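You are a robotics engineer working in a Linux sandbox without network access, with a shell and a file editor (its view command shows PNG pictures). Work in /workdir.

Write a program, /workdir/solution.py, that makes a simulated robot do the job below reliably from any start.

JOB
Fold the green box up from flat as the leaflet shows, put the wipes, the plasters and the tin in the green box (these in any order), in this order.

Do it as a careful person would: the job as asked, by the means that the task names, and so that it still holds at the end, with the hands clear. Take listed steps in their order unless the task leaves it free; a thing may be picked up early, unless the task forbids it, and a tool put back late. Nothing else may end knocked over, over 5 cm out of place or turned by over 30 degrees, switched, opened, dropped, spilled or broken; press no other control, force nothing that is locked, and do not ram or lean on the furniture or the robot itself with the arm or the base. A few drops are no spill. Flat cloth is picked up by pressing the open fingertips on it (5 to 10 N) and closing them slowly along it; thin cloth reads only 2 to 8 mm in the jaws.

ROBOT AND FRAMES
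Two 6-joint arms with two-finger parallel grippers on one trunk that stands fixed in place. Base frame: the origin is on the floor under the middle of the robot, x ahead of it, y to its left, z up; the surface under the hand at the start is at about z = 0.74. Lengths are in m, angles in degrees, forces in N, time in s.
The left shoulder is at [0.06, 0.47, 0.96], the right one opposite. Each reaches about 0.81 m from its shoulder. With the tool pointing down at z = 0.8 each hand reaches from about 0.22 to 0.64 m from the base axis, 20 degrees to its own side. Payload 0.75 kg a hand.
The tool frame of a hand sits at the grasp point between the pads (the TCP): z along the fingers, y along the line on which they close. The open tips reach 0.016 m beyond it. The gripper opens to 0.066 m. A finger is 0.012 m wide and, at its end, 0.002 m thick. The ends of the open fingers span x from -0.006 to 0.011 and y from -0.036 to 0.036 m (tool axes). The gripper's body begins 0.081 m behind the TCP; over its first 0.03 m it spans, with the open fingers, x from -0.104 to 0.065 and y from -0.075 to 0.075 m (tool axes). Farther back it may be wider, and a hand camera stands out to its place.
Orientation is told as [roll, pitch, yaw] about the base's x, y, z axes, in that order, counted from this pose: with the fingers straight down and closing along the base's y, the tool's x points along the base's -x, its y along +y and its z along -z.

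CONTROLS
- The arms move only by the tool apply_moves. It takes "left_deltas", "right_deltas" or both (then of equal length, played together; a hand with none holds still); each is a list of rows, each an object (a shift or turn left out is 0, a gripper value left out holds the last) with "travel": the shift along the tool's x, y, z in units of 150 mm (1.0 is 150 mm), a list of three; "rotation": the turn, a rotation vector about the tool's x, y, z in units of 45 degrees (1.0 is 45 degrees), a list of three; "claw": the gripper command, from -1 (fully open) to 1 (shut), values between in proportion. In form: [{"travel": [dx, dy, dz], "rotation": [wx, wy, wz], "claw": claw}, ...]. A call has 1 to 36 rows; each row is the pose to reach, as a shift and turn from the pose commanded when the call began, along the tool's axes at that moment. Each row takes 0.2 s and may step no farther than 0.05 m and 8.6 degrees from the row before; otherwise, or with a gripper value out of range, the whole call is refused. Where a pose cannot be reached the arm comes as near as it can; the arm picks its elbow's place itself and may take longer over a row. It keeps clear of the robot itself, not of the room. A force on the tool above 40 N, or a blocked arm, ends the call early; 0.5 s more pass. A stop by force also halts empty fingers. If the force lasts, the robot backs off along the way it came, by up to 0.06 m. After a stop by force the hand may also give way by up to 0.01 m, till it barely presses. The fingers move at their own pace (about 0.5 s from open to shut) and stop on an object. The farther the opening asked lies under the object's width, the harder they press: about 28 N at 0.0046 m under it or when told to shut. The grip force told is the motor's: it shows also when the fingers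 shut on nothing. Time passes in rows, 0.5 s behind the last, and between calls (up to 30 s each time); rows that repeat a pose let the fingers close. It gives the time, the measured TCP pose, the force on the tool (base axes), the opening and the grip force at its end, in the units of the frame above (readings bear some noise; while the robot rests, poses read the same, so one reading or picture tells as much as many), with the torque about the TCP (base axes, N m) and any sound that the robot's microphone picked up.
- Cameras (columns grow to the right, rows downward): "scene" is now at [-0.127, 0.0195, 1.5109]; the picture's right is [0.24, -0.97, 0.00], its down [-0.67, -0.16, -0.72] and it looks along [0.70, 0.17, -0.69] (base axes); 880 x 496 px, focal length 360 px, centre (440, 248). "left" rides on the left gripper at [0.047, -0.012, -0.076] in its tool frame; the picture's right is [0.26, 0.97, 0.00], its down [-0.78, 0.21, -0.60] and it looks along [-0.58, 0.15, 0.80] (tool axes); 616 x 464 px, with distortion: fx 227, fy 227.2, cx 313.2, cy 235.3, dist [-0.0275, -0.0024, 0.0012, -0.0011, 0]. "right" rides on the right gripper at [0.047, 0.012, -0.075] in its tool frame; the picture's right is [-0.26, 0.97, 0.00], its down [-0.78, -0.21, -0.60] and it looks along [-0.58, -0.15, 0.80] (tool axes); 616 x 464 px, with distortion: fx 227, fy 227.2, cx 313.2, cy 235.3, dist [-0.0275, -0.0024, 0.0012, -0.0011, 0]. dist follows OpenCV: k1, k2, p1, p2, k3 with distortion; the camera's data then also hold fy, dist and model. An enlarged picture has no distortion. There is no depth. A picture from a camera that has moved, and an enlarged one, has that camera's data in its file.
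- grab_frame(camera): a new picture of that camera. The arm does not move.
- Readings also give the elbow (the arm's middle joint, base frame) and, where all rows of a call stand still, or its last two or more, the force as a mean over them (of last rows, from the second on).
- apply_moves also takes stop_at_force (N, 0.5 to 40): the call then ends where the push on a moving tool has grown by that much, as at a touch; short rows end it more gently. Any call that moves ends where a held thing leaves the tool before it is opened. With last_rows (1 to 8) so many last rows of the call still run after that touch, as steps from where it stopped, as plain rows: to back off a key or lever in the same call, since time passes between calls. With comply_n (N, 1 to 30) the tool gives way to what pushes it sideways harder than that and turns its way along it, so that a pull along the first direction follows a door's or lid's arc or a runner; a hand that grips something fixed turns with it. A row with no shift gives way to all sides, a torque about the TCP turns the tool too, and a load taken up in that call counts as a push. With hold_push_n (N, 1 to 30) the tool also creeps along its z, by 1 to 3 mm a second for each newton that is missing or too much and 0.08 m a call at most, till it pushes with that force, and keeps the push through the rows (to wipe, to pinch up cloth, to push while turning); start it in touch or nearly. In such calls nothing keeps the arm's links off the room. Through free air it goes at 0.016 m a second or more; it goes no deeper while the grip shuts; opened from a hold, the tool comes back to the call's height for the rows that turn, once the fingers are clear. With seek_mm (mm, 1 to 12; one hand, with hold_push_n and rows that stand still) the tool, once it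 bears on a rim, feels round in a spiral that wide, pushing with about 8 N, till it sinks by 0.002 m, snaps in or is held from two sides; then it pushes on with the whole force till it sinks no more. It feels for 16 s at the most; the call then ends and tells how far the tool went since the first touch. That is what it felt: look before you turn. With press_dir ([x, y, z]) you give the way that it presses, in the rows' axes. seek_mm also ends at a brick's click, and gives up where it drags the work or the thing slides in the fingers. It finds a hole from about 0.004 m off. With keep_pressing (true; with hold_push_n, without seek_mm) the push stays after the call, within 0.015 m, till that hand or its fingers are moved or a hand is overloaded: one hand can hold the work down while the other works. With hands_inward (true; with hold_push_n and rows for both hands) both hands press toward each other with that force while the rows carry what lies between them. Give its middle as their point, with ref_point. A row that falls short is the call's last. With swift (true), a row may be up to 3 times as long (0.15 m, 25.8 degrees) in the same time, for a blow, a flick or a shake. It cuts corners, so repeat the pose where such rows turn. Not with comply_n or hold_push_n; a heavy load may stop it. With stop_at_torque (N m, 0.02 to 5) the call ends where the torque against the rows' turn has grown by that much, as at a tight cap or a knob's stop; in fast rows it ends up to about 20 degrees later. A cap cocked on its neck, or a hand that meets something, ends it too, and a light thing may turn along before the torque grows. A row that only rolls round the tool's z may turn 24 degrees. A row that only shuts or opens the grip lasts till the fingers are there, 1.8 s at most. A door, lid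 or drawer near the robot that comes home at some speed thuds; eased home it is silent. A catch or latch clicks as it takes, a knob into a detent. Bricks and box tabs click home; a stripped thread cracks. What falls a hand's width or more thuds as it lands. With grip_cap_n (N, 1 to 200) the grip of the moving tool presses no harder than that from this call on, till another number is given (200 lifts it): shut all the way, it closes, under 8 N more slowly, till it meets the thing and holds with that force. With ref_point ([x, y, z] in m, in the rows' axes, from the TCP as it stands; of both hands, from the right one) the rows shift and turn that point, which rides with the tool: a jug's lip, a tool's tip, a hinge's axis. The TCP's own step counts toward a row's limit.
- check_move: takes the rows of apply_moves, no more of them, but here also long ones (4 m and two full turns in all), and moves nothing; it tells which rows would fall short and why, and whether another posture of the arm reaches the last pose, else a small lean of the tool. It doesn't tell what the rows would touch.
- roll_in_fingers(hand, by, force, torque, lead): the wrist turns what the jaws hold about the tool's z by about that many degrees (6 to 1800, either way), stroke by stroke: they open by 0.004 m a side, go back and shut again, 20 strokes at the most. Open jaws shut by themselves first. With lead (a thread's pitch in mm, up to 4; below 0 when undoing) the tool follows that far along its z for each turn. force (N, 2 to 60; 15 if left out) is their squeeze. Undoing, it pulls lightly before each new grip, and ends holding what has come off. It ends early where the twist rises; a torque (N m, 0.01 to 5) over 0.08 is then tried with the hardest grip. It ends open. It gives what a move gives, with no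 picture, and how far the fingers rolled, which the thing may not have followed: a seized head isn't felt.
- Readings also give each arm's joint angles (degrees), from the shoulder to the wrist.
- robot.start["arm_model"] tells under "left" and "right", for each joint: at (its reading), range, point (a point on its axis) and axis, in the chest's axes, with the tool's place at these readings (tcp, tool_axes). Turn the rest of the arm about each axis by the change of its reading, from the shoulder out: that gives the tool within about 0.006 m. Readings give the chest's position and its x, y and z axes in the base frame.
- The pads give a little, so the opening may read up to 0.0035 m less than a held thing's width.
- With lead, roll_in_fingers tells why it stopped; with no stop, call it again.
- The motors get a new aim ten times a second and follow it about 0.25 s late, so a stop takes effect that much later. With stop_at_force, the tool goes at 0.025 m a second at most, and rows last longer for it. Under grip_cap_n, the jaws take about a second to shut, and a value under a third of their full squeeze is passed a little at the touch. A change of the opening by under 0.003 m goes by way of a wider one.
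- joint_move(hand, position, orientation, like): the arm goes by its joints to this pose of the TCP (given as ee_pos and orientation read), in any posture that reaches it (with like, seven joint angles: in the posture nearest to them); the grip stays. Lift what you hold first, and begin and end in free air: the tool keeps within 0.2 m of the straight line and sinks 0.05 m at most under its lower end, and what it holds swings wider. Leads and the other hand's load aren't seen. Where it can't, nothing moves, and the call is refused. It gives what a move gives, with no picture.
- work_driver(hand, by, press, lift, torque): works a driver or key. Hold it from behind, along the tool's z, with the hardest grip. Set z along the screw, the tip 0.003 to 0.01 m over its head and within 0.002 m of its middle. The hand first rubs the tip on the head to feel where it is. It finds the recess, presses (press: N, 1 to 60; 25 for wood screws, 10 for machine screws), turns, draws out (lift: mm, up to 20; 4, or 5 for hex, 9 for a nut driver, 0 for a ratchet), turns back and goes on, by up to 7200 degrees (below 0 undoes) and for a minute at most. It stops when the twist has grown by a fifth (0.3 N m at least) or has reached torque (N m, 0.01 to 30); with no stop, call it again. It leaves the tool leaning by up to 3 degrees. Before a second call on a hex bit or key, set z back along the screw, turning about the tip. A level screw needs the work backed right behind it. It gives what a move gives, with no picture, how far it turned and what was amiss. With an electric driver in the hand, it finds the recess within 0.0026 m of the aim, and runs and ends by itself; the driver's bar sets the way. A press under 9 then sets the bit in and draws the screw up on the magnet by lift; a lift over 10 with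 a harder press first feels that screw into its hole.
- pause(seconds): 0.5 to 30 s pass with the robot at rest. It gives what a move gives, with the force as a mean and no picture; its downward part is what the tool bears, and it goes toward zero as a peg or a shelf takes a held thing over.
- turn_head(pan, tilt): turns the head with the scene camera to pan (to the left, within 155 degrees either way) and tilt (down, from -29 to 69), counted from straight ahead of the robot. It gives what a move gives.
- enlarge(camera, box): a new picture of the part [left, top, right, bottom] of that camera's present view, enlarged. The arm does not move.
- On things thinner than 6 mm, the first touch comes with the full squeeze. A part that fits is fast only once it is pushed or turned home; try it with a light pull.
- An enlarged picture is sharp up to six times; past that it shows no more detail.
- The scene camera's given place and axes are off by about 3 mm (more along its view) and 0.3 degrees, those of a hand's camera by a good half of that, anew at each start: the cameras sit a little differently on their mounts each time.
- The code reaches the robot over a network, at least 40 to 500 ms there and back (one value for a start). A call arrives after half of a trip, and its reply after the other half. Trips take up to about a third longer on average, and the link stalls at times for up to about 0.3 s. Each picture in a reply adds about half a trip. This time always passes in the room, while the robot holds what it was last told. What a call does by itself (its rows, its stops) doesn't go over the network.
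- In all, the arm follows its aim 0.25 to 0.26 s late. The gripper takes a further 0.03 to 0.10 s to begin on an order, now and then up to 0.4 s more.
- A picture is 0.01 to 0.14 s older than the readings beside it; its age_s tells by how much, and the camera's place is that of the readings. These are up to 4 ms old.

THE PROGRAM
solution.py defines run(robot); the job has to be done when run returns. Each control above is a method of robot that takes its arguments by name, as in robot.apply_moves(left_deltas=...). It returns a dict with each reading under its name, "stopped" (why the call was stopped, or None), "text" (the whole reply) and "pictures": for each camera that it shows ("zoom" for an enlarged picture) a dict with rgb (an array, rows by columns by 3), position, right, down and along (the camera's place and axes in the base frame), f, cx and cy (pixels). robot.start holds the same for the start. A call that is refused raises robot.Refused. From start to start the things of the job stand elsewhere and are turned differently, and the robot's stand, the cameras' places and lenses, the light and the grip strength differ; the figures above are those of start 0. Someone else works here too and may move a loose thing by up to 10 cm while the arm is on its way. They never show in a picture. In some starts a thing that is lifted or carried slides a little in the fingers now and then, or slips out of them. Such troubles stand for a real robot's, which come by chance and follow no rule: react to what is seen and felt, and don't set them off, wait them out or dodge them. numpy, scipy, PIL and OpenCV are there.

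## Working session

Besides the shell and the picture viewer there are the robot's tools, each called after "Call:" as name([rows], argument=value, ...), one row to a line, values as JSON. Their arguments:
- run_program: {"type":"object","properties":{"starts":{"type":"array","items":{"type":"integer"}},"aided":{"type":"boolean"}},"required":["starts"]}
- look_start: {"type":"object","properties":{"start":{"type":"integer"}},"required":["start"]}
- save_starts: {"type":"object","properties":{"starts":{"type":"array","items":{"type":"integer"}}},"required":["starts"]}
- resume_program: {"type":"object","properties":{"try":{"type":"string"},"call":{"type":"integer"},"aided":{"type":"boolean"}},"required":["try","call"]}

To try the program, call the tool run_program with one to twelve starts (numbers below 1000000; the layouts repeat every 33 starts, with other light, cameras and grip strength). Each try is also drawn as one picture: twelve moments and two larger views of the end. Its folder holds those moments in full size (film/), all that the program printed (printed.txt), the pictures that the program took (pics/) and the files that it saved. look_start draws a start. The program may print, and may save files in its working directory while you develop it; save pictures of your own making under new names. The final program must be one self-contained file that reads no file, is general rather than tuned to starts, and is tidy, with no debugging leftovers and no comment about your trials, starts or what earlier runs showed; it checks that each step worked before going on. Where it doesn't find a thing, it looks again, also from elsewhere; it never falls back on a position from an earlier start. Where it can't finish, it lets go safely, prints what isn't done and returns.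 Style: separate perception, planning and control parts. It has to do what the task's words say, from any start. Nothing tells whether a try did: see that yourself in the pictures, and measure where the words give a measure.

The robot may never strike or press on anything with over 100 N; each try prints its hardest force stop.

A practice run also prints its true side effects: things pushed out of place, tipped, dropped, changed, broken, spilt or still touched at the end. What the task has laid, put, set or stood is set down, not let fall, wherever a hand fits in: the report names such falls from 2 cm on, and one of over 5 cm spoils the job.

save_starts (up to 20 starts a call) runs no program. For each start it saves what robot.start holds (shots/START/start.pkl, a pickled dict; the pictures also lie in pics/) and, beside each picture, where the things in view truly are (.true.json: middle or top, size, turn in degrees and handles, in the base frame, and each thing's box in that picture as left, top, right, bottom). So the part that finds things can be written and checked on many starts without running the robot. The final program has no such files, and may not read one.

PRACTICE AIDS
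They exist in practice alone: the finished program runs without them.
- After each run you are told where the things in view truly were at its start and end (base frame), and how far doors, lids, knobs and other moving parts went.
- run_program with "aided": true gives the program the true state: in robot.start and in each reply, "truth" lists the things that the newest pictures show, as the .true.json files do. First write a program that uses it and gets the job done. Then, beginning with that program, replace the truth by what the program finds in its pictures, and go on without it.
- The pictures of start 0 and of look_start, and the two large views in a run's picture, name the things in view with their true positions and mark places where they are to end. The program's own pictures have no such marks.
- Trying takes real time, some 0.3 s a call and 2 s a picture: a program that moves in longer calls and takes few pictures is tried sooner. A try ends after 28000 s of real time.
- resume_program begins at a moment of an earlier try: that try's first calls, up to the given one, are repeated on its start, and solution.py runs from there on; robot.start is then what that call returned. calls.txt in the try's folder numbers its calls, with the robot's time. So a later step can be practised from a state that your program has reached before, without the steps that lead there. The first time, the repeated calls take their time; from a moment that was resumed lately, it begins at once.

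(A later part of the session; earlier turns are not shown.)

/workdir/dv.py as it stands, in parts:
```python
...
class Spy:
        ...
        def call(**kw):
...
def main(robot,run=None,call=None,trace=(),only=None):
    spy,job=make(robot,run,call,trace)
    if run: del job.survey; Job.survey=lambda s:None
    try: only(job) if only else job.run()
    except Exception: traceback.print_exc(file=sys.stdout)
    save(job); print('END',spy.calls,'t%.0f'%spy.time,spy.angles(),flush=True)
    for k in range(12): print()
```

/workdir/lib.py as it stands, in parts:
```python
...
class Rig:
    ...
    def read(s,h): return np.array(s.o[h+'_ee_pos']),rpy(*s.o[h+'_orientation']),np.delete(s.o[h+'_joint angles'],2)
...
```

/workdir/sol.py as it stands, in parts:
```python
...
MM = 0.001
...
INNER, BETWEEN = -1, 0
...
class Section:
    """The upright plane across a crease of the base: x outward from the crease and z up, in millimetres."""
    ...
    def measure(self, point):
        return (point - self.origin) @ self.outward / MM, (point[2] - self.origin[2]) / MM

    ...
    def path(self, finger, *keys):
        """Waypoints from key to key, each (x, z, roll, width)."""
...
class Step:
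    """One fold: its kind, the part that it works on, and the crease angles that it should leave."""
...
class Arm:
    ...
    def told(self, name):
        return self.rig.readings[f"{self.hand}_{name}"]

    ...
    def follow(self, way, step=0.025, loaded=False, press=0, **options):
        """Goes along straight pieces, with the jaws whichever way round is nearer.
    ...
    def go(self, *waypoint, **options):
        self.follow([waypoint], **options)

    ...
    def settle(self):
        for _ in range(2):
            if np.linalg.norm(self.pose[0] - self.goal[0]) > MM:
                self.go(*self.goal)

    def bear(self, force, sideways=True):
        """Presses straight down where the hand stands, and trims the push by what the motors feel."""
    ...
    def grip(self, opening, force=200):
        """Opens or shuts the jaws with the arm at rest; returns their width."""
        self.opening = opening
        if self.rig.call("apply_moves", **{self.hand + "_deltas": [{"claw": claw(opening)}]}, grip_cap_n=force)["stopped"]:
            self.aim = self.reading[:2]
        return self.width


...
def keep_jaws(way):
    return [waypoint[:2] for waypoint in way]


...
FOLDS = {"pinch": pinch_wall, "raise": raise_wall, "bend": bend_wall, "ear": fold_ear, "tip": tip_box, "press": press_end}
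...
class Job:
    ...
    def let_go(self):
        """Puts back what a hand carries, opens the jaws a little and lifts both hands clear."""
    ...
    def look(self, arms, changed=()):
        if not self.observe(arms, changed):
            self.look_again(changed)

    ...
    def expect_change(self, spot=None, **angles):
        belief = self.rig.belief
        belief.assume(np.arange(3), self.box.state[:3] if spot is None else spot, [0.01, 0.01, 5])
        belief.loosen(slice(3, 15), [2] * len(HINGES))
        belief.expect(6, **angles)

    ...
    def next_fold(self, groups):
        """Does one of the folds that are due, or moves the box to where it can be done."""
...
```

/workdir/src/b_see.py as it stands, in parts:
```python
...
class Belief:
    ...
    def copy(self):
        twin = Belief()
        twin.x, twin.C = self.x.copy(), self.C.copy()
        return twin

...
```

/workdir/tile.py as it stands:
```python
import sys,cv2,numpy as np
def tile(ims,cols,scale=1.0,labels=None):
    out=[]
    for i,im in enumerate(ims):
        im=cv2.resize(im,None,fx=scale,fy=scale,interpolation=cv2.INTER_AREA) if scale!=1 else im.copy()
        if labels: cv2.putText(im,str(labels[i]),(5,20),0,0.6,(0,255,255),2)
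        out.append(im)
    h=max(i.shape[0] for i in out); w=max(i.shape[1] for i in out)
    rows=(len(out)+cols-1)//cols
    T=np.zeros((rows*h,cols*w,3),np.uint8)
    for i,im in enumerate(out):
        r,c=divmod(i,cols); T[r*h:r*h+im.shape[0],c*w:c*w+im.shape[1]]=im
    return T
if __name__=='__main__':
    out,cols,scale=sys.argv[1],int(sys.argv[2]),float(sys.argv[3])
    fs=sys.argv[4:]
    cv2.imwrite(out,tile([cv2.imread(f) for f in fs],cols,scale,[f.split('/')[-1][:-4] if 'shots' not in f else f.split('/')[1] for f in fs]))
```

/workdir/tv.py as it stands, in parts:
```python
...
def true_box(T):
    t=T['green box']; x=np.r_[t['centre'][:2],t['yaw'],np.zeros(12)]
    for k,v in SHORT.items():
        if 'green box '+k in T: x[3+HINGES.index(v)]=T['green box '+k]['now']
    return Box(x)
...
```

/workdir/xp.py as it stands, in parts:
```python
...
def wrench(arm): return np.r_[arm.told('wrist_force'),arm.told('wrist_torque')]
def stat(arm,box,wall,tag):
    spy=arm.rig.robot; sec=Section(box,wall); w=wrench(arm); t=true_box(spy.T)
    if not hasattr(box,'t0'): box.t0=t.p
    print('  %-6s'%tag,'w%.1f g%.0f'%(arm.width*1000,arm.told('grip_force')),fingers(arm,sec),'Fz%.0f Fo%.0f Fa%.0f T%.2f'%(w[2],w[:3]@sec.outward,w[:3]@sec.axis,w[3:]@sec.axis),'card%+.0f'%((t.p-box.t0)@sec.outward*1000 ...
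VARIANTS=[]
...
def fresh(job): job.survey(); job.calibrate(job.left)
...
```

```bash
cd /workdir; cat xp.py; for s in 0 25; do python3 - <<EOF
import re
L=open('runs/068_start$s/calls.txt').read().split('\n')
print([l.split()[0]+':'+l.split()[1] for l in L[30:100] if l])
EOF
done
```

```text
"""pinch experiments"""
from dv import *
def fingers(arm,sec):
    p,R=arm.pose; s=np.sign(R[:,1]@sec.outward); d=R[:,1]*s*arm.width/2
    return 'in(%.1f,%.1f) out(%.1f,%.1f)'%(*sec.measure(p-d),*sec.measure(p+d))
def wrench(arm): return np.r_[arm.told('wrist_force'),arm.told('wrist_torque')]
def stat(arm,box,wall,tag):
    spy=arm.rig.robot; sec=Section(box,wall); w=wrench(arm); t=true_box(spy.T)
    if not hasattr(box,'t0'): box.t0=t.p
    print('  %-6s'%tag,'w%.1f g%.0f'%(arm.width*1000,arm.told('grip_force')),fingers(arm,sec),'Fz%.0f Fo%.0f Fa%.0f T%.2f'%(w[2],w[:3]@sec.outward,w[:3]@sec.axis,w[3:]@sec.axis),'card%+.0f'%((t.p-box.t0)@sec.outward*1000),spy.angles().split(')')[1])
VARIANTS=[]
def pinch2(arm,box,wall):
    v=dict(press=24,cap=12,top=44,roll0=-2.5 if box.angle[wall]<10 else -.5,inset=3,width=66); v.update(VARIANTS.pop(0) if VARIANTS else {}); press,cap,top,roll0,inset,width=v.values()
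    sec=Section(box,wall); st=lambda tag:stat(arm,box,wall,tag)
    hold=lambda z,r=roll0,w=width:sec.hold(INNER,-inset,z,r,w)
    arm.follow([hold(40),hold(6)]); arm.settle(); st('hover'); arm.go(*hold(1.4),loaded=True); arm.bear(press); st('press')
    w=arm.grip(0,cap)/MM; st('shut')
    if w>45:
        rs=np.linspace(roll0,top,16)[1:]
        for part in np.split(rs,3): arm.follow(keep_jaws(hold(1.4,r,w-2) for r in part),press=press); st('r%.0f'%part[-1])
    else: top=roll0
    arm.follow([hold(4,top,w)[:2],hold(8,top,66),hold(8,top,66)],loaded=True)
    arm.follow([hold(25,top/2,66),hold(70,0,66)]); print('  ->',arm.rig.robot.angles())
def passes(job,fn,n=4,limit=45):
    sol.FOLDS['pinch']=fn
    for k in range(n):
        todo=[[Step('pinch',w,{w:min(job.box.angle[w]+17,38)})] for w in sorted('FB',key=lambda w:-job.box.angle[w]) if job.box.angle[w]<limit]
        if not todo: break
        job.next_fold(todo)
def fresh(job): job.survey(); job.calibrate(job.left)
def probe(arm,box,wall):
    v=dict(press=32,cap=12,roll0=-2,inset=3,top=12); u=VARIANTS.pop(0); v.update(u); press,cap,roll0,inset,top=v.values()
    sec=Section(box,wall); spy=arm.rig.robot; out=[]; p0=true_box(spy.T).p
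    def st(tag):
        w=wrench(arm); a=spy.T['green box %s wall'%{'F':'front','B':'back'}[wall]]
        out.append('%s w%.1f F%.0f/%.0f T%.1f c%.0f'%(tag,arm.width*1000,w[2],w[:3]@sec.outward,w[3:]@sec.axis,(true_box(spy.T).p-p0)@sec.outward*1000)+(' a%.1f'%true_box(spy.T).angle[wall] if tag>'q' else ''))
    hold=lambda z,r=roll0,w=66:sec.hold(INNER,-inset,z,r,w)
    arm.follow([hold(40),hold(7)]); arm.settle(); arm.go(*hold(1.4),loaded=True); arm.bear(press); st('p')
    w=arm.grip(0,cap)/MM; st('g')
    if w>45:
        arm.follow(keep_jaws(hold(1.4,r,w-2) for r in (2,5)),press=press); st('r')
        arm.follow(keep_jaws(hold(1.4,r,w-2) for r in (8,top)),press=press); st('s')
        arm.follow(keep_jaws(hold(1.4,r,w-2) for r in (3,0)),press=press)
    arm.go(*hold(4,0,w)[:2],loaded=True); arm.follow([hold(8,0),hold(8,0),hold(70,0)])
    print(*u.items(),' | '.join(out))
def probes(job,vs):
    VARIANTS[:]=vs; sol.FOLDS['pinch']=probe; Job.count=lambda *a:None
    import builtins; P=builtins.print
    dvp=lambda *a,**k:None if not a or str(a[0]).startswith('   see') or 'pinch' in a else P(*a,**k)
    import dv; dv.print=dvp
    while VARIANTS:
        try: job.next_fold([[Step('pinch','B',{'B':0})]])
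        except Interrupted as e: P('INT',str(e)[:60]); job.let_go(); job.expect_change(); job.look([job.left])
['31:54.8', '32:55.5', '33:57.5', '34:58.6', '35:59.0', '36:59.7', '37:62.0', '38:63.1', '39:64.2', '40:65.4', '41:67.5', '42:68.7', '43:69.9', '44:75.9', '45:79.0', '46:81.0', '47:83.6', '48:84.0', '49:84.7', '50:86.6', '51:87.7', '52:88.1', '53:88.7', '54:91.0', '55:92.1', '56:93.3', '57:94.4', '58:96.5', '59:97.6', '60:103.6', '61:107.1', '62:109.2', '63:111.9', '64:112.3', '65:113.0', '66:114.9', '67:116.1', '68:116.5', '69:117.2', '70:119.4', '71:120.5', '72:121.7', '73:123.8', '74:124.9', '75:126.0', '76:132.0', '77:135.1', '78:136.8', '79:139.4', '80:139.9', '81:140.5', '82:142.4', '83:143.5', '84:143.9', '85:144.6', '86:146.9', '87:148.1', '88:149.2', '89:150.4', '90:152.6', '91:153.7', '92:154.8', '93:160.8', '94:164.3', '95:165.9', '96:168.4', '97:168.9', '98:169.5', '99:171.5', '100:172.7']
['31:44.3', '32:45.8', '33:47.9', '34:48.0', '35:48.2', '36:50.1', '37:50.9', '38:51.8', '39:52.6', '40:54.5', '41:55.3', '42:56.2', '43:57.0', '44:62.8', '45:66.7', '46:67.9', '47:70.2', '48:70.3', '49:70.6', '50:72.1', '51:73.0', '52:73.1', '53:73.3', '54:75.1', '55:76.0', '56:76.8', '57:77.7', '58:79.5', '59:80.4', '60:86.0', '61:89.1', '62:90.8', '63:93.1', '64:93.2', '65:93.5', '66:94.9', '67:95.8', '68:95.9', '69:96.1', '70:97.9', '71:98.8', '72:99.6', '73:101.5', '74:102.3', '75:103.2', '76:108.8', '77:112.0', '78:113.7', '79:116.0', '80:116.1', '81:116.3', '82:117.8', '83:118.7', '84:118.8', '85:119.0', '86:120.8', '87:121.7', '88:122.6', '89:124.4', '90:125.2', '91:126.1', '92:127.0', '93:132.6', '94:135.5', '95:136.7', '96:139.0', '97:139.1', '98:139.4', '99:140.8', '100:141.7']
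```

```bash
cd /workdir; cat >> xp.py <<'EOF'
def pinch3(arm,box,wall,roll=0):
    v=dict(press=30,cap=9,roll0=-1.8,inset=4.5,parts=((2.4,6.5),(10.7,15)),pics=1); v.update(VARIANTS.pop(0)); press,cap,roll0,inset,parts,pics=v.values()
    sec=Section(box,wall); spy=arm.rig.robot
    def st(tag,pic=0):
        if pic and pics: cv2.imwrite('p%03d_%s.png'%(spy.calls,tag),arm.rig.call('grab_frame',camera='left')['pictures']['left']['rgb'][...,::-1])
        stat(arm,box,wall,tag)
    hold=lambda z,r=roll0,w=66:sec.hold(INNER,-inset,z,r,w)
    arm.follow([hold(40),hold(6)]); arm.settle(); st('hover',1); arm.go(*hold(1.4),loaded=True); st('touch'); arm.bear(press); st('press',1)
    w=arm.grip(0,cap)/MM; st('shut',1)
    for part in parts: arm.follow(keep_jaws(hold(1.4,r,w-1) for r in part),press=press); st('r%.0f'%part[-1],1)
    arm.follow(keep_jaws(hold(1.4,r,w-2) for r in (8,3,0)),press=press)
    arm.go(*hold(4,0,w)[:2],loaded=True); arm.follow([hold(8,0),hold(8,0),hold(70,0)]); print(' q',np.round(arm.wanted))
def probes3(job,vs,wall='B',fn=None):
    VARIANTS[:]=vs; sol.FOLDS['pinch']=fn or pinch3; Job.count=lambda *a:None
    while VARIANTS:
        print(VARIANTS[0])
        try: job.next_fold([[Step('pinch',wall,{wall:0})]])
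        except Interrupted as e: print('INT',str(e)[:60]); job.let_go(); job.expect_change(); job.look([job.left])
EOF
cat > solution.py <<'EOF'
import sys; sys.path.insert(0,'/workdir')
import dv,xp,sol
def run(robot): dv.main(robot,'068_start25',49,only=lambda j:xp.probes3(j,[{},dict(roll0=-2.6,pics=0),dict(inset=2,pics=0)]))
EOF
```

```text
(no output)
```

Call:
resume_program(try="068_start25", call=49, aided=true)

```text
start 25: the program ran to its end; ended at 139 s after 58 calls; force stops 0; side effects: none; picture: runs/069_start25/film.png
truly, at the start (base frame, m): green box middle [0.339, 0.281, 0.741], turned -53.0 degrees; wipes middle [0.507, -0.059, 0.762], turned -50.0 degrees; green box inside top [0.343, 0.283, 0.743], turned -53.0 degrees; plasters middle [0.565, -0.004, 0.759], turned -46.0 degrees; tin middle [0.622, 0.051, 0.761], turned -46.0 degrees; green box right front ear middle [0.341, 0.129, 0.741], turned to 0.0 degrees (shut 90.0, open 0.0); green box right inner wall middle [0.454, 0.127, 0.741], turned to 0.0 degrees (shut 90.0, open 0.0); green box right wall top middle [0.435, 0.152, 0.741], turned to 0.0 degrees (shut 90.0, open 0.0); small bamboo board middle [0.568, 0.0, 0.743], turned -46.0 degrees; green box right outer wall middle [0.415, 0.178, 0.741], turned to 0.0 degrees (shut 90.0, open 0.0); green box front wall middle [0.267, 0.226, 0.741], turned to 0.0 degrees (shut 90.0, open 0.0); green box back wall middle [0.412, 0.335, 0.741], turned to 0.0 degrees (shut 90.0, open 0.0); green box left back ear middle [0.338, 0.432, 0.741], turned to 0.0 degrees (shut 90.0, open 0.0); green box right back ear middle [0.484, 0.236, 0.741], turned to 0.0 degrees (shut 90.0, open 0.0); green box left outer wall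 middle [0.263, 0.383, 0.741], turned to 0.0 degrees (shut 90.0, open 0.0); green box left wall top middle [0.244, 0.409, 0.741], turned to 0.0 degrees (shut 90.0, open 0.0)
truly, at the end (base frame, m): green box middle [0.354, 0.301, 0.741], turned -53.0 degrees; wipes middle [0.507, -0.059, 0.762], turned -50.0 degrees; green box inside top [0.357, 0.303, 0.743], turned -53.0 degrees; plasters middle [0.565, -0.004, 0.759], turned -46.0 degrees; tin middle [0.622, 0.051, 0.761], turned -46.0 degrees; green box back wall middle [0.426, 0.355, 0.741], turned to -0.0 degrees (shut 90.0, open 0.0); green box right back ear middle [0.498, 0.257, 0.742], turned to 0.2 degrees (shut 90.0, open 0.0); green box left back ear middle [0.352, 0.452, 0.742], turned to 0.3 degrees (shut 90.0, open 0.0); green box right outer wall middle [0.43, 0.199, 0.742], turned to 0.2 degrees (shut 90.0, open 0.0); green box left outer wall middle [0.277, 0.402, 0.742], turned to 0.2 degrees (shut 90.0, open 0.0); green box front wall middle [0.281, 0.246, 0.742], turned to 0.0 degrees (shut 90.0, open 0.0); green box right wall top middle [0.45, 0.173, 0.742], turned to -0.0 degrees (shut 90.0, open 0.0); green box left wall top middle [0.258, 0.428, 0.742], turned to -0.0 degrees (shut 90.0, open 0.0); green box right inner wall middle [0.469, 0.147, 0.742], turned to -0.0 degrees (shut 90.0, open 0.0); green box left inner wall middle [0.238, 0.454, 0.742], turned to -0.0 degrees (shut 90.0, open 0.0); green box right front ear middle [0.356, 0.149, 0.742], turned to 0.0 degrees (shut 90.0, open 0.0)
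truly, parts that move: green box right front ear turns from 90 (shut) to 0 (open) degrees: 0 at the start, 0 to 0 on the way, 0 at the end; green box right inner wall turns from 90 (shut) to 0 (open) degrees: 0 at the start, 0 to 0 on the way, -0 at the end; green box right wall top turns from 90 (shut) to 0 (open) degrees: 0 at the start, 0 to 0 on the way, -0 at the end; green box right outer wall turns from 90 (shut) to 0 (open) degrees: 0 at the start, 0 to 0.2 on the way, 0.2 at the end; green box front wall turns from 90 (shut) to 0 (open) degrees: 0 at the start, 0 to 0.1 on the way, 0 at the end; green box back wall turns from 90 (shut) to 0 (open) degrees: 0 at the start, 0 to 9.2 on the way, -0 at the end; green box left back ear turns from 90 (shut) to 0 (open) degrees: 0 at the start, 0 to 0.3 on the way, 0.3 at the end; green box right back ear turns from 90 (shut) to 0 (open) degrees: 0 at the start, 0 to 0.2 on the way, 0.2 at the end
{}
50 t0 pinch B  | (336,286,-53) 
   see 54 sl s233 d0.07 err 2.9 -1.8 -0.3 
  hover  w65.7 g0 in(-3.5,5.6) out(62.1,3.6) Fz-2 Fo-1 Fa0 T0.06 card+0  
  touch  w65.8 g0 in(-3.8,2.3) out(61.9,0.4) Fz6 Fo1 Fa-0 T-0.18 card+0  
  press  w65.7 g1 in(-3.5,2.1) out(62.2,0.2) Fz28 Fo1 Fa1 T-0.96 card+0  
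  shut   w61.3 g7 in(-3.4,2.3) out(57.9,0.3) Fz30 Fo-1 Fa-0 T-0.95 card+0  
  r6     w61.3 g7 in(-3.4,2.7) out(57.5,9.7) Fz13 Fo3 Fa5 T-0.48 card+0  B9
  r15    w40.2 g0 in(-0.6,2.9) out(38.3,12.9) Fz7 Fo-0 Fa2 T-0.14 card+3  
 q [ 19.  19. 112.   3.  51. -32.]
   see 74 sl s225 d0.06 err 2.8 -2.1 -0.3 
{'roll0': -2.6, 'pics': 0}
74 t95 pinch B  | (341,291,-53) 
   see 78 sl s239 d0.06 err 2.9 -2.1 -0.3 
  hover  w65.7 g0 in(-4.0,5.7) out(61.7,2.8) Fz2 Fo-0 Fa0 T-0.06 card+0  
  touch  w65.6 g0 in(-4.6,2.5) out(61.0,-0.4) Fz4 Fo-0 Fa-1 T0.02 card+0  
  press  w65.4 g0 in(-3.9,2.2) out(61.5,-0.5) Fz32 Fo-1 Fa-1 T0.16 card+0  
  shut   w64.5 g7 in(-3.0,2.3) out(61.4,-0.4) Fz28 Fo0 Fa-1 T-0.04 card+1  
  r6     w40.1 g1 in(-1.4,2.4) out(38.5,6.5) Fz13 Fo-3 Fa0 T-0.31 card+3  
  r15    w26.4 g0 in(2.4,2.6) out(28.0,8.9) Fz12 Fo-4 Fa2 T-0.24 card+6  
 q [ 18.  20. 111.   3.  52. -32.]
   see 90 sl s232 d0.06 err 2.0 -2.6 -0.2 
{'inset': 2, 'pics': 0}
90 t117 pinch B  | (352,299,-53) 
   see 94 sl s242 d0.06 err 2.1 -2.6 -0.2 
  hover  w65.7 g0 in(-0.9,5.9) out(64.8,3.7) Fz-1 Fo1 Fa0 T0.05 card+0  
  touch  w65.7 g0 in(-1.7,2.4) out(63.9,0.4) Fz4 Fo0 Fa-1 T-0.19 card+0  
  press  w65.6 g0 in(-1.5,2.2) out(64.1,0.2) Fz28 Fo2 Fa1 T-0.96 card+0  
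  shut   w59.4 g8 in(-1.8,2.1) out(57.6,0.1) Fz30 Fo1 Fa0 T-1.01 card+0  
  r6     w59.0 g8 in(-1.5,2.5) out(57.1,9.1) Fz13 Fo3 Fa3 T-0.53 card+0  B9
  r15    w47.5 g0 in(-0.8,2.7) out(45.2,14.5) Fz12 Fo2 Fa2 T-0.27 card+0  
 q [ 16.  21. 109.   3.  53. -34.]
   see 107 sl s228 d0.07 err 2.0 -3.0 -0.0 
END 107 t139 (354,301,-53)
```

```bash
cd /workdir; cat >> xp.py <<'EOF'
def probe4(arm,box,wall):
    v=dict(press=28,press2=28,cap=13,cap2=13,roll0=-2,inset=4.5); u=VARIANTS.pop(0); v.update(u); press,press2,cap,cap2,roll0,inset=v.values()
    sec=Section(box,wall); spy=arm.rig.robot; out=[]; p0=true_box(spy.T).p
    def st(tag):
        w=wrench(arm); t=true_box(spy.T)
        out.append('%s w%.1f g%.0f F%.0f T%.1f'%(tag,arm.width*1000,arm.told('grip_force'),w[2],w[3:]@sec.axis)+(' a%.0f'%max(t.angle['F'],t.angle['B']) if tag>'q' else ''))
    hold=lambda z,r=roll0,w=66:sec.hold(INNER,-inset,z,r,w)
    arm.follow([hold(40),hold(6)]); arm.settle(); arm.go(*hold(1.4),loaded=True); arm.bear(press)
    w=arm.grip(0,cap)/MM; st('g')
    if w>45:
        arm.follow(keep_jaws(hold(1.4,r,w-1) for r in (-0.5,2.5)),press=press); st('r')
        arm.follow(keep_jaws(hold(1.4,r,w-1) for r in (6,9.5,13)),press=press2,grip_cap_n=cap2); st('s')
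        arm.follow(keep_jaws(hold(1.4,r,w-2) for r in (6,0,-1)),press=press)
    arm.go(*hold(4,0,w)[:2],loaded=True); arm.follow([hold(8,0),hold(8,0),hold(70,0)])
    print('=',*u.values(),' | '.join(out))
def quiet():
    import builtins,dv; P=builtins.print
    dv.print=lambda *a,**k:None if not a or str(a[0]).startswith(('   see','  !!')) or 'pinch' in a else P(*a,**k)
def probes4(job,vs,fn):
    VARIANTS[:]=vs; sol.FOLDS['pinch']=fn; Job.count=lambda *a:None; quiet()
    while VARIANTS:
        try: job.next_fold([[Step('pinch',w,{w:0}) for w in 'FB']])
        except Interrupted as e: print('INT',str(e)[:60]); job.let_go(); job.expect_change(); job.look([job.left])
EOF
cat > solution.py <<'EOF'
import sys; sys.path.insert(0,'/workdir')
import dv,xp,sol
V=[dict(cap=13),dict(cap=9,cap2=9),dict(cap=12,cap2=18,press2=40),dict(cap=16,cap2=16),dict(cap=12,cap2=24,press2=42),dict(cap=13,roll0=-2.8),dict(cap=13,roll0=-1.0)]
def go(j): xp.fresh(j); xp.probes4(j,V,xp.probe4)
def run(robot): dv.main(robot,only=go)
EOF
```

```text
(no output)
```

Call:
run_program(starts=[25,0], aided=true)

```text
start 25: the program ran to its end; ended at 24 s after 20 calls; force stops 0; side effects: none; picture: runs/070_start25/film.png
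truly, at the start (base frame, m): green box middle [0.339, 0.281, 0.741], turned -53.0 degrees; wipes middle [0.507, -0.059, 0.762], turned -50.0 degrees; green box inside top [0.343, 0.283, 0.743], turned -53.0 degrees; plasters middle [0.565, -0.004, 0.759], turned -46.0 degrees; tin middle [0.622, 0.051, 0.761], turned -46.0 degrees; green box right front ear middle [0.341, 0.129, 0.741], turned to 0.0 degrees (shut 90.0, open 0.0); green box right inner wall middle [0.454, 0.127, 0.741], turned to 0.0 degrees (shut 90.0, open 0.0); green box right wall top middle [0.435, 0.152, 0.741], turned to 0.0 degrees (shut 90.0, open 0.0); small bamboo board middle [0.568, 0.0, 0.743], turned -46.0 degrees; green box right outer wall middle [0.415, 0.178, 0.741], turned to 0.0 degrees (shut 90.0, open 0.0); green box front wall middle [0.267, 0.226, 0.741], turned to 0.0 degrees (shut 90.0, open 0.0); green box back wall middle [0.412, 0.335, 0.741], turned to 0.0 degrees (shut 90.0, open 0.0); green box left back ear middle [0.338, 0.432, 0.741], turned to 0.0 degrees (shut 90.0, open 0.0); green box right back ear middle [0.484, 0.236, 0.741], turned to 0.0 degrees (shut 90.0, open 0.0); green box left outer wall middle [0.263, 0.383, 0.741], turned to 0.0 degrees (shut 90.0, open 0.0); green box left wall top middle [0.244, 0.409, 0.741], turned to 0.0 degrees (shut 90.0, open 0.0)
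truly, at the end (base frame, m): green box middle [0.339, 0.281, 0.741], turned -53.0 degrees; wipes middle [0.507, -0.059, 0.762], turned -50.0 degrees; green box inside top [0.343, 0.283, 0.743], turned -53.0 degrees; plasters middle [0.565, -0.004, 0.759], turned -46.0 degrees; tin middle [0.622, 0.051, 0.761], turned -46.0 degrees; green box back wall middle [0.412, 0.335, 0.741], turned to 0.0 degrees (shut 90.0, open 0.0); green box right back ear middle [0.484, 0.236, 0.741], turned to 0.0 degrees (shut 90.0, open 0.0); green box left back ear middle [0.338, 0.432, 0.741], turned to 0.0 degrees (shut 90.0, open 0.0); green box right outer wall middle [0.415, 0.178, 0.741], turned to 0.0 degrees (shut 90.0, open 0.0); green box left outer wall middle [0.263, 0.383, 0.741], turned to 0.0 degrees (shut 90.0, open 0.0); green box right wall top middle [0.435, 0.152, 0.741], turned to 0.0 degrees (shut 90.0, open 0.0); green box front wall middle [0.267, 0.226, 0.741], turned to 0.0 degrees (shut 90.0, open 0.0); green box left wall top middle [0.244, 0.409, 0.741], turned to 0.0 degrees (shut 90.0, open 0.0); green box right inner wall middle [0.454, 0.127, 0.741], turned to 0.0 degrees (shut 90.0, open 0.0); green box right front ear middle [0.341, 0.129, 0.741], turned to 0.0 degrees (shut 90.0, open 0.0); green box left inner wall middle [0.225, 0.434, 0.741], turned to 0.0 degrees (shut 90.0, open 0.0)
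truly, parts that move: green box right front ear turns from 90 (shut) to 0 (open) degrees: 0 at the start, 0 to 0 on the way, 0 at the end; green box right inner wall turns from 90 (shut) to 0 (open) degrees: 0 at the start, 0 to 0 on the way, 0 at the end; green box right wall top turns from 90 (shut) to 0 (open) degrees: 0 at the start, 0 to 0 on the way, 0 at the end; green box right outer wall turns from 90 (shut) to 0 (open) degrees: 0 at the start, 0 to 0 on the way, 0 at the end; green box front wall turns from 90 (shut) to 0 (open) degrees: 0 at the start, 0 to 0 on the way, 0 at the end; green box back wall turns from 90 (shut) to 0 (open) degrees: 0 at the start, 0 to 0 on the way, 0 at the end; green box left back ear turns from 90 (shut) to 0 (open) degrees: 0 at the start, 0 to 0 on the way, 0 at the end; green box right back ear turns from 90 (shut) to 0 (open) degrees: 0 at the start, 0 to 0 on the way, 0 at the end
   see 5 s s154 d0.08 err -1.1 -4.1 -0.5 
   see 8 sl s263 d0.06 err 2.6 -2.1 -0.4 
   see 11 sl s195 d0.08 err 3.4 -1.8 -0.4 
   see 14 sl s279 d0.07 err 3.0 -2.1 -0.4 
   see 17 sl s263 d0.06 err 3.3 -1.9 -0.4 
  calib left [ 0.6  0.2 -0.4 -2.7 -2.2 -2.2 -7.  -4.5 -0.2  0.2 -0.1 -0.2]
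Traceback (most recent call last):
  File "/workdir/dv.py", line 98, in main
    try: only(job) if only else job.run()
         ~~~~^^^^^
  File "solution.py", line 4, in go
    def go(j): xp.fresh(j); xp.probes4(j,V,xp.probe4)
                            ~~~~~~~~~~^^^^^^^^^^^^^^^
  File "/workdir/xp.py", line 93, in probes4
    try: job.next_fold([[Step('pinch',w,{w:0}) for w in 'FB']])
         ~~~~~~~~~~~~~^^^^^^^^^^^^^^^^^^^^^^^^^^^^^^^^^^^^^^^^^
  File "/workdir/dv.py", line 52, in g
    r=f(*a,**k)
  File "/workdir/sol.py", line 1935, in next_fold
    self.tuck(step, ways) if step.kind == "tuck" else self.fold(step, ways[0])
                                                      ~~~~~~~~~^^^^^^^^^^^^^^^
  File "/workdir/dv.py", line 52, in g
    r=f(*a,**k)
  File "/workdir/sol.py", line 1876, in fold
    FOLDS[step.kind](self.left, self.box, step.part, **options)
    ~~~~~~~~~~~~~~~~^^^^^^^^^^^^^^^^^^^^^^^^^^^^^^^^^^^^^^^^^^^
TypeError: probe4() got an unexpected keyword argument 'roll'
END 20 t23 (339,281,-53)

start 0: the program ran to its end; ended at 32 s after 20 calls; force stops 0; side effects: none; picture: runs/070_start0/film.png
truly, at the start (base frame, m): green box middle [0.318, 0.36, 0.741], turned -45.0 degrees; wipes middle [0.413, 0.022, 0.762], turned -51.0 degrees; green box inside top [0.321, 0.363, 0.743], turned -45.0 degrees; plasters middle [0.471, 0.076, 0.759], turned -48.0 degrees; tin middle [0.53, 0.13, 0.761], turned -47.0 degrees; green box right front ear middle [0.342, 0.211, 0.741], turned to 0.0 degrees (shut 90.0, open 0.0); small bamboo board middle [0.475, 0.079, 0.743], turned -47.0 degrees; green box back wall middle [0.382, 0.424, 0.741], turned to 0.0 degrees (shut 90.0, open 0.0); green box right inner wall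 middle [0.454, 0.225, 0.741], turned to 0.0 degrees (shut 90.0, open 0.0); green box right wall top middle [0.431, 0.247, 0.741], turned to 0.0 degrees (shut 90.0, open 0.0); green box left back ear middle [0.295, 0.51, 0.741], turned to 0.0 degrees (shut 90.0, open 0.0); green box front wall middle [0.254, 0.296, 0.741], turned to 0.0 degrees (shut 90.0, open 0.0); green box left outer wall middle [0.228, 0.45, 0.741], turned to 0.0 degrees (shut 90.0, open 0.0); green box right outer wall middle [0.408, 0.27, 0.741], turned to 0.0 degrees (shut 90.0, open 0.0); green box right back ear middle [0.468, 0.337, 0.741], turned to 0.0 degrees (shut 90.0, open 0.0); green box left wall top middle [0.205, 0.473, 0.741], turned to 0.0 degrees (shut 90.0, open 0.0)
truly, at the end (base frame, m): green box middle [0.318, 0.36, 0.741], turned -45.0 degrees; wipes middle [0.413, 0.022, 0.762], turned -51.0 degrees; green box inside top [0.321, 0.363, 0.743], turned -45.0 degrees; plasters middle [0.471, 0.076, 0.759], turned -48.0 degrees; tin middle [0.53, 0.13, 0.761], turned -47.0 degrees; green box back wall middle [0.382, 0.424, 0.741], turned to 0.0 degrees (shut 90.0, open 0.0); green box right back ear middle [0.468, 0.337, 0.741], turned to 0.0 degrees (shut 90.0, open 0.0); green box left back ear middle [0.295, 0.51, 0.741], turned to 0.0 degrees (shut 90.0, open 0.0); green box right outer wall middle [0.408, 0.27, 0.741], turned to 0.0 degrees (shut 90.0, open 0.0); green box left outer wall middle [0.228, 0.45, 0.741], turned to 0.0 degrees (shut 90.0, open 0.0); green box right wall top middle [0.431, 0.247, 0.741], turned to 0.0 degrees (shut 90.0, open 0.0); green box front wall middle [0.254, 0.296, 0.741], turned to 0.0 degrees (shut 90.0, open 0.0); green box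 left wall top middle [0.205, 0.473, 0.741], turned to 0.0 degrees (shut 90.0, open 0.0); green box right inner wall middle [0.454, 0.225, 0.741], turned to 0.0 degrees (shut 90.0, open 0.0); green box left inner wall middle [0.182, 0.495, 0.741], turned to 0.0 degrees (shut 90.0, open 0.0); green box right front ear middle [0.342, 0.211, 0.741], turned to 0.0 degrees (shut 90.0, open 0.0)
truly, parts that move: green box right front ear turns from 90 (shut) to 0 (open) degrees: 0 at the start, 0 to 0 on the way, 0 at the end; green box back wall turns from 90 (shut) to 0 (open) degrees: 0 at the start, 0 to 0 on the way, 0 at the end; green box right inner wall turns from 90 (shut) to 0 (open) degrees: 0 at the start, 0 to 0 on the way, 0 at the end; green box right wall top turns from 90 (shut) to 0 (open) degrees: 0 at the start, 0 to 0 on the way, 0 at the end; green box left back ear turns from 90 (shut) to 0 (open) degrees: 0 at the start, 0 to 0 on the way, 0 at the end; green box front wall turns from 90 (shut) to 0 (open) degrees: 0 at the start, 0 to 0 on the way, 0 at the end; green box left outer wall turns from 90 (shut) to 0 (open) degrees: 0 at the start, 0 to 0 on the way, 0 at the end; green box right outer wall turns from 90 (shut) to 0 (open) degrees: 0 at the start, 0 to 0 on the way, 0 at the end
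   see 5 s s140 d0.08 err 1.1 0.7 0.3 
   see 8 sl s241 d0.06 err 4.3 -0.8 0.2 
   see 11 sl s186 d0.07 err 5.5 0.0 0.2 
   see 14 sl s257 d0.06 err 5.6 -0.4 0.1 
   see 17 sl s231 d0.06 err 5.8 -0.3 0.1 
  calib left [-0.2 -0.1 -0.3  1.6 -2.9  1.6 -5.8  1.7  0.4 -0.1  0.1  0.1]
Traceback (most recent call last):
  File "/workdir/dv.py", line 98, in main
    try: only(job) if only else job.run()
         ~~~~^^^^^
  File "solution.py", line 4, in go
    def go(j): xp.fresh(j); xp.probes4(j,V,xp.probe4)
                            ~~~~~~~~~~^^^^^^^^^^^^^^^
  File "/workdir/xp.py", line 93, in probes4
    try: job.next_fold([[Step('pinch',w,{w:0}) for w in 'FB']])
         ~~~~~~~~~~~~~^^^^^^^^^^^^^^^^^^^^^^^^^^^^^^^^^^^^^^^^^
  File "/workdir/dv.py", line 52, in g
    r=f(*a,**k)
  File "/workdir/sol.py", line 1935, in next_fold
    self.tuck(step, ways) if step.kind == "tuck" else self.fold(step, ways[0])
                                                      ~~~~~~~~~^^^^^^^^^^^^^^^
  File "/workdir/dv.py", line 52, in g
    r=f(*a,**k)
  File "/workdir/sol.py", line 1876, in fold
    FOLDS[step.kind](self.left, self.box, step.part, **options)
    ~~~~~~~~~~~~~~~~^^^^^^^^^^^^^^^^^^^^^^^^^^^^^^^^^^^^^^^^^^^
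TypeError: probe4() got an unexpected keyword argument 'roll'
END 20 t30 (318,360,-45)
```

```bash
cd /workdir; sed -i 's/def probe4(arm,box,wall):/def probe4(arm,box,wall,roll=0):/' xp.py
```

```text
(no output)
```

Call:
run_program(starts=[25,0], aided=true)

```text
start 25: the program ran to its end; ended at 187 s after 145 calls; force stops 1, the hardest at 42 N; side effects: none; picture: runs/071_start25/film.png
truly, at the start (base frame, m): green box middle [0.339, 0.281, 0.741], turned -53.0 degrees; wipes middle [0.507, -0.059, 0.762], turned -50.0 degrees; green box inside top [0.343, 0.283, 0.743], turned -53.0 degrees; plasters middle [0.565, -0.004, 0.759], turned -46.0 degrees; tin middle [0.622, 0.051, 0.761], turned -46.0 degrees; green box right front ear middle [0.341, 0.129, 0.741], turned to 0.0 degrees (shut 90.0, open 0.0); green box right inner wall middle [0.454, 0.127, 0.741], turned to 0.0 degrees (shut 90.0, open 0.0); green box right wall top middle [0.435, 0.152, 0.741], turned to 0.0 degrees (shut 90.0, open 0.0); small bamboo board middle [0.568, 0.0, 0.743], turned -46.0 degrees; green box right outer wall middle [0.415, 0.178, 0.741], turned to 0.0 degrees (shut 90.0, open 0.0); green box front wall middle [0.267, 0.226, 0.741], turned to 0.0 degrees (shut 90.0, open 0.0); green box back wall middle [0.412, 0.335, 0.741], turned to 0.0 degrees (shut 90.0, open 0.0); green box left back ear middle [0.338, 0.432, 0.741], turned to 0.0 degrees (shut 90.0, open 0.0); green box right back ear middle [0.484, 0.236, 0.741], turned to 0.0 degrees (shut 90.0, open 0.0); green box left outer wall middle [0.263, 0.383, 0.741], turned to 0.0 degrees (shut 90.0, open 0.0); green box left wall top middle [0.244, 0.409, 0.741], turned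 to 0.0 degrees (shut 90.0, open 0.0)
truly, at the end (base frame, m): green box middle [0.395, 0.321, 0.741], turned -53.0 degrees; wipes middle [0.507, -0.059, 0.762], turned -50.0 degrees; green box inside top [0.398, 0.324, 0.743], turned -53.0 degrees; plasters middle [0.565, -0.004, 0.759], turned -46.0 degrees; tin middle [0.622, 0.051, 0.761], turned -46.0 degrees; green box front wall middle [0.323, 0.267, 0.742], turned to 0.5 degrees (shut 90.0, open 0.0); green box right front ear middle [0.398, 0.17, 0.742], turned to 0.5 degrees (shut 90.0, open 0.0); green box left front ear middle [0.25, 0.365, 0.742], turned to 0.3 degrees (shut 90.0, open 0.0); green box right outer wall middle [0.472, 0.22, 0.742], turned to 0.1 degrees (shut 90.0, open 0.0); green box left outer wall middle [0.318, 0.423, 0.742], turned to 0.0 degrees (shut 90.0, open 0.0); green box right wall top middle [0.492, 0.194, 0.742], turned to -0.0 degrees (shut 90.0, open 0.0); green box back wall middle [0.467, 0.376, 0.742], turned to 0.1 degrees (shut 90.0, open 0.0); green box left wall top middle [0.298, 0.449, 0.742], turned to -0.0 degrees (shut 90.0, open 0.0); green box right inner wall middle [0.511, 0.169, 0.742], turned to -0.0 degrees (shut 90.0, open 0.0); green box left inner wall middle [0.279, 0.474, 0.742], turned to -0.0 degrees (shut 90.0, open 0.0); green box right back ear middle [0.54, 0.278, 0.742], turned to 0.3 degrees (shut 90.0, open 0.0)
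truly, parts that move: green box right front ear turns from 90 (shut) to 0 (open) degrees: 0 at the start, 0 to 0.5 on the way, 0.5 at the end; green box right inner wall turns from 90 (shut) to 0 (open) degrees: 0 at the start, 0 to 0 on the way, -0 at the end; green box right wall top turns from 90 (shut) to 0 (open) degrees: 0 at the start, 0 to 0 on the way, -0 at the end; green box right outer wall turns from 90 (shut) to 0 (open) degrees: 0 at the start, 0 to 0.3 on the way, 0.1 at the end; green box front wall turns from 90 (shut) to 0 (open) degrees: 0 at the start, 0 to 16.4 on the way, 0.5 at the end; green box back wall turns from 90 (shut) to 0 (open) degrees: 0 at the start, 0 to 5.1 on the way, 0.1 at the end; green box left back ear turns from 90 (shut) to 0 (open) degrees: 0 at the start, 0 to 0.4 on the way, 0.4 at the end; green box right back ear turns from 90 (shut) to 0 (open) degrees: 0 at the start, 0 to 0.3 on the way, 0.3 at the end
   see 5 s s154 d0.08 err -1.2 -4.1 -0.5 
   see 8 sl s262 d0.06 err 2.7 -2.2 -0.4 
   see 11 sl s194 d0.09 err 3.4 -1.8 -0.4 
   see 14 sl s280 d0.07 err 2.9 -2.1 -0.4 
   see 17 sl s262 d0.06 err 3.2 -1.9 -0.4 
  calib left [ 0.6  0.2 -0.4 -2.7 -2.2 -2.2 -7.  -4.6 -0.3  0.2 -0.1 -0.2]
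= 13 g w60.6 g12 F27 T-0.7 | r w60.6 g11 F11 T-0.5 a5 | s w32.3 g0 F6 T-0.1 a0
= 9 9 g w61.4 g7 F28 T-0.6 | r w60.9 g7 F11 T-0.5 a5 | s w50.1 g0 F13 T-0.3 a-0
= 12 18 40 g w60.7 g12 F32 T-1.1 | r w60.6 g11 F16 T-0.6 a5 | s w14.7 g0 F13 T-0.1 a0
= 16 16 g w61.3 g14 F29 T-0.9 | r w30.4 g1 F13 T-0.3 a0 | s w0.0 g19 F4 T-0.0 a0
INT stopped in row 5 (left hand): the force on the tool passed i
= 13 -2.8 g w55.7 g12 F25 T0.1 | r w55.3 g11 F22 T-0.7 a5 | s w55.3 g11 F24 T-0.8 a15
= 13 -1.0 g w63.2 g12 F28 T-0.9 | r w63.2 g11 F23 T-0.9 a5 | s w62.4 g12 F24 T-1.0 a16
END 145 t186 (395,321,-53)

start 0: the program ran to its end; ended at 232 s after 138 calls; force stops 1, the hardest at 40 N; side effects: none; picture: runs/071_start0/film.png
truly, at the start (base frame, m): green box middle [0.318, 0.36, 0.741], turned -45.0 degrees; wipes middle [0.413, 0.022, 0.762], turned -51.0 degrees; green box inside top [0.321, 0.363, 0.743], turned -45.0 degrees; plasters middle [0.471, 0.076, 0.759], turned -48.0 degrees; tin middle [0.53, 0.13, 0.761], turned -47.0 degrees; green box right front ear middle [0.342, 0.211, 0.741], turned to 0.0 degrees (shut 90.0, open 0.0); small bamboo board middle [0.475, 0.079, 0.743], turned -47.0 degrees; green box back wall middle [0.382, 0.424, 0.741], turned to 0.0 degrees (shut 90.0, open 0.0); green box right inner wall middle [0.454, 0.225, 0.741], turned to 0.0 degrees (shut 90.0, open 0.0); green box right wall top middle [0.431, 0.247, 0.741], turned to 0.0 degrees (shut 90.0, open 0.0); green box left back ear middle [0.295, 0.51, 0.741], turned to 0.0 degrees (shut 90.0, open 0.0); green box front wall middle [0.254, 0.296, 0.741], turned to 0.0 degrees (shut 90.0, open 0.0); green box left outer wall middle [0.228, 0.45, 0.741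], turned to 0.0 degrees (shut 90.0, open 0.0); green box right outer wall middle [0.408, 0.27, 0.741], turned to 0.0 degrees (shut 90.0, open 0.0); green box right back ear middle [0.468, 0.337, 0.741], turned to 0.0 degrees (shut 90.0, open 0.0); green box left wall top middle [0.205, 0.473, 0.741], turned to 0.0 degrees (shut 90.0, open 0.0)
truly, at the end (base frame, m): green box middle [0.391, 0.433, 0.741], turned -41.0 degrees; wipes middle [0.413, 0.022, 0.762], turned -51.0 degrees; green box inside top [0.394, 0.436, 0.743], turned -41.0 degrees; plasters middle [0.471, 0.076, 0.759], turned -48.0 degrees; tin middle [0.53, 0.13, 0.761], turned -47.0 degrees; green box front wall middle [0.331, 0.366, 0.743], turned to 3.0 degrees (shut 90.0, open 0.0); green box left front ear middle [0.24, 0.448, 0.743], turned to 0.1 degrees (shut 90.0, open 0.0); green box right front ear middle [0.423, 0.286, 0.743], turned to 0.1 degrees (shut 90.0, open 0.0); green box left outer wall middle [0.295, 0.518, 0.742], turned to 0.1 degrees (shut 90.0, open 0.0); green box right outer wall middle [0.486, 0.349, 0.742], turned to 0.0 degrees (shut 90.0, open 0.0); green box left wall top middle [0.271, 0.539, 0.742], turned to -0.1 degrees (shut 90.0, open 0.0); green box right wall top middle [0.511, 0.327, 0.742], turned to -0.0 degrees (shut 90.0, open 0.0); green box back wall middle [0.451, 0.501, 0.742], turned to 0.0 degrees (shut 90.0, open 0.0); green box left inner wall middle [0.247, 0.56, 0.742], turned to -0.0 degrees (shut 90.0, open 0.0); green box right inner wall middle [0.535, 0.306, 0.742], turned to -0.0 degrees (shut 90.0, open 0.0); green box left back ear middle [0.359, 0.581, 0.742], turned to 0.3 degrees (shut 90.0, open 0.0)
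truly, parts that move: green box right front ear turns from 90 (shut) to 0 (open) degrees: 0 at the start, 0 to 0.1 on the way, 0.1 at the end; green box back wall turns from 90 (shut) to 0 (open) degrees: 0 at the start, 0 to 5.1 on the way, 0 at the end; green box right inner wall turns from 90 (shut) to 0 (open) degrees: 0 at the start, 0 to 0 on the way, -0 at the end; green box right wall top turns from 90 (shut) to 0 (open) degrees: 0 at the start, 0 to 0 on the way, -0 at the end; green box left back ear turns from 90 (shut) to 0 (open) degrees: 0 at the start, 0 to 0.3 on the way, 0.3 at the end; green box front wall turns from 90 (shut) to 0 (open) degrees: 0 at the start, 0 to 17.4 on the way, 3 at the end; green box left outer wall turns from 90 (shut) to 0 (open) degrees: 0 at the start, 0 to 0.5 on the way, 0.1 at the end; green box right outer wall turns from 90 (shut) to 0 (open) degrees: 0 at the start, 0 to 0.2 on the way, 0 at the end
   see 5 s s140 d0.08 err 1.1 0.8 0.3 
   see 8 sl s243 d0.06 err 4.3 -0.7 0.2 
   see 11 sl s186 d0.07 err 5.6 -0.0 0.2 
   see 14 sl s256 d0.06 err 5.8 -0.4 0.1 
   see 17 sl s231 d0.06 err 5.9 -0.3 0.1 
  calib left [-0.2 -0.  -0.3  1.6 -3.   1.6 -6.   2.   0.7 -0.1  0.1  0.1]
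INT stopped in row 5 (left hand): the force on the tool passed i
= 9 9 g w62.3 g8 F29 T-0.9 | r w62.0 g7 F13 T-0.5 a5 | s w44.3 g0 F5 T-0.1 a0
= 12 18 40 g w60.7 g10 F28 T-0.9 | r w60.7 g10 F10 T-0.4 a5 | s w8.9 g0 F1 T-0.0 a0
= 16 16 g w63.2 g17 F30 T-1.1 | r w43.0 g2 F14 T-0.4 a0 | s w0.0 g0 F0 T-0.0 a0
= 12 24 42 g w62.3 g11 F29 T-0.9 | r w62.1 g10 F14 T-0.6 a5 | s w2.2 g0 F6 T-0.0 a0
= 13 -2.8 g w55.2 g12 F33 T-0.6 | r w54.7 g11 F28 T-0.8 a5 | s w54.9 g11 F26 T-0.8 a15
= 13 -1.0 g w63.3 g11 F26 T-1.0 | r w63.1 g14 F23 T-0.8 a6 | s w62.4 g12 F24 T-1.0 a17
END 138 t231 (391,433,-41)
```

```bash
cd /workdir; cat >> xp.py <<'EOF'
def probe5(arm,box,wall,roll=0):
    v=dict(press=30,cap=12,roll0=-2,inset=4.5,mode='step',rate=3,extra=0); u=VARIANTS.pop(0); v.update(u); press,cap,roll0,inset,mode,rate,extra=v.values()
    sec=Section(box,wall); spy=arm.rig.robot; out=[]; p0=true_box(spy.T).p
    def st(tag):
        w=wrench(arm); t=true_box(spy.T); p,R=arm.pose; s=np.sign(R[:,1]@sec.outward); d=R[:,1]*s*arm.width/2
        out.append('%s w%.1f g%.0f F%.0f/%.0f/%.0f x%.0f c%.0f'%(tag,arm.width*1000,arm.told('grip_force'),w[2],w[:3]@sec.outward,w[:3]@sec.axis,sec.measure(p-d)[0],(t.p-p0)@sec.outward*1000)+(' a%.0f'%max(t.angle['F'],t.angle['B']) if tag>'q' else ''))
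    hold=lambda z,r=roll0,w=66:sec.hold(INNER,-inset,z,r,w)
    arm.follow([hold(40),hold(6)]); arm.settle(); arm.go(*hold(1.4),loaded=True); arm.bear(press)
    w=arm.grip(0,cap)/MM; st('g')
    if mode=='step':
        for r in np.arange(roll0+rate,13.1,rate):
            arm.go(*hold(1.4,r,w-1)[:2],press=press); st('r%.0f'%r)
            if arm.width<0.05: break
            ex=arm.told('wrist_force')[2]-arm.idle_force[2]-press; arm.trim[2]=np.clip(arm.trim[2]+0.8*ex*extra,-20,0)
    elif mode=='freeze':
        aim=arm.sag.aim; push=arm.push.copy(); arm.sag.aim=lambda q,p:aim(q,np.where([0,1,1,0,0,0],push,p))
        arm.follow(keep_jaws(hold(1.4,r,w-1) for r in np.arange(roll0+rate,13.1,rate)),press=press); st('s'); del arm.sag.aim
    else:
        arm.follow(keep_jaws(hold(1.4,r,w-1) for r in np.arange(roll0+rate,13.1,rate)),press=press); st('s')
    arm.trim[2]=0
    arm.follow(keep_jaws(hold(1.4,r,w-2) for r in (6,0,-1)),press=15)
    arm.go(*hold(4,0,w)[:2],loaded=True); arm.follow([hold(8,0),hold(8,0),hold(70,0)])
    print('=',*u.values(),' | '.join(out))
def probes5(job,vs,fn,wall):
    VARIANTS[:]=vs; sol.FOLDS['pinch']=fn; Job.count=lambda *a:None; quiet()
    while VARIANTS:
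        try: job.next_fold([[Step('pinch',wall,{wall:0})]])
        except Interrupted as e: print('INT',str(e)[:60]); job.let_go(); job.expect_change(); job.look([job.left])
EOF
cat > solution.py <<'EOF'
import sys; sys.path.insert(0,'/workdir')
import dv,xp,sol
V=[dict(extra=0),dict(extra=1),dict(mode='freeze'),dict(mode='go',rate=1.0),dict(mode='freeze',rate=1.5),dict(mode='go',rate=5),dict(mode='freeze',rate=5)]
def run(robot): dv.main(robot,'068_start25',49,only=lambda j:xp.probes5(j,V,xp.probe5,'B'))
EOF
```

```text
(no output)
```

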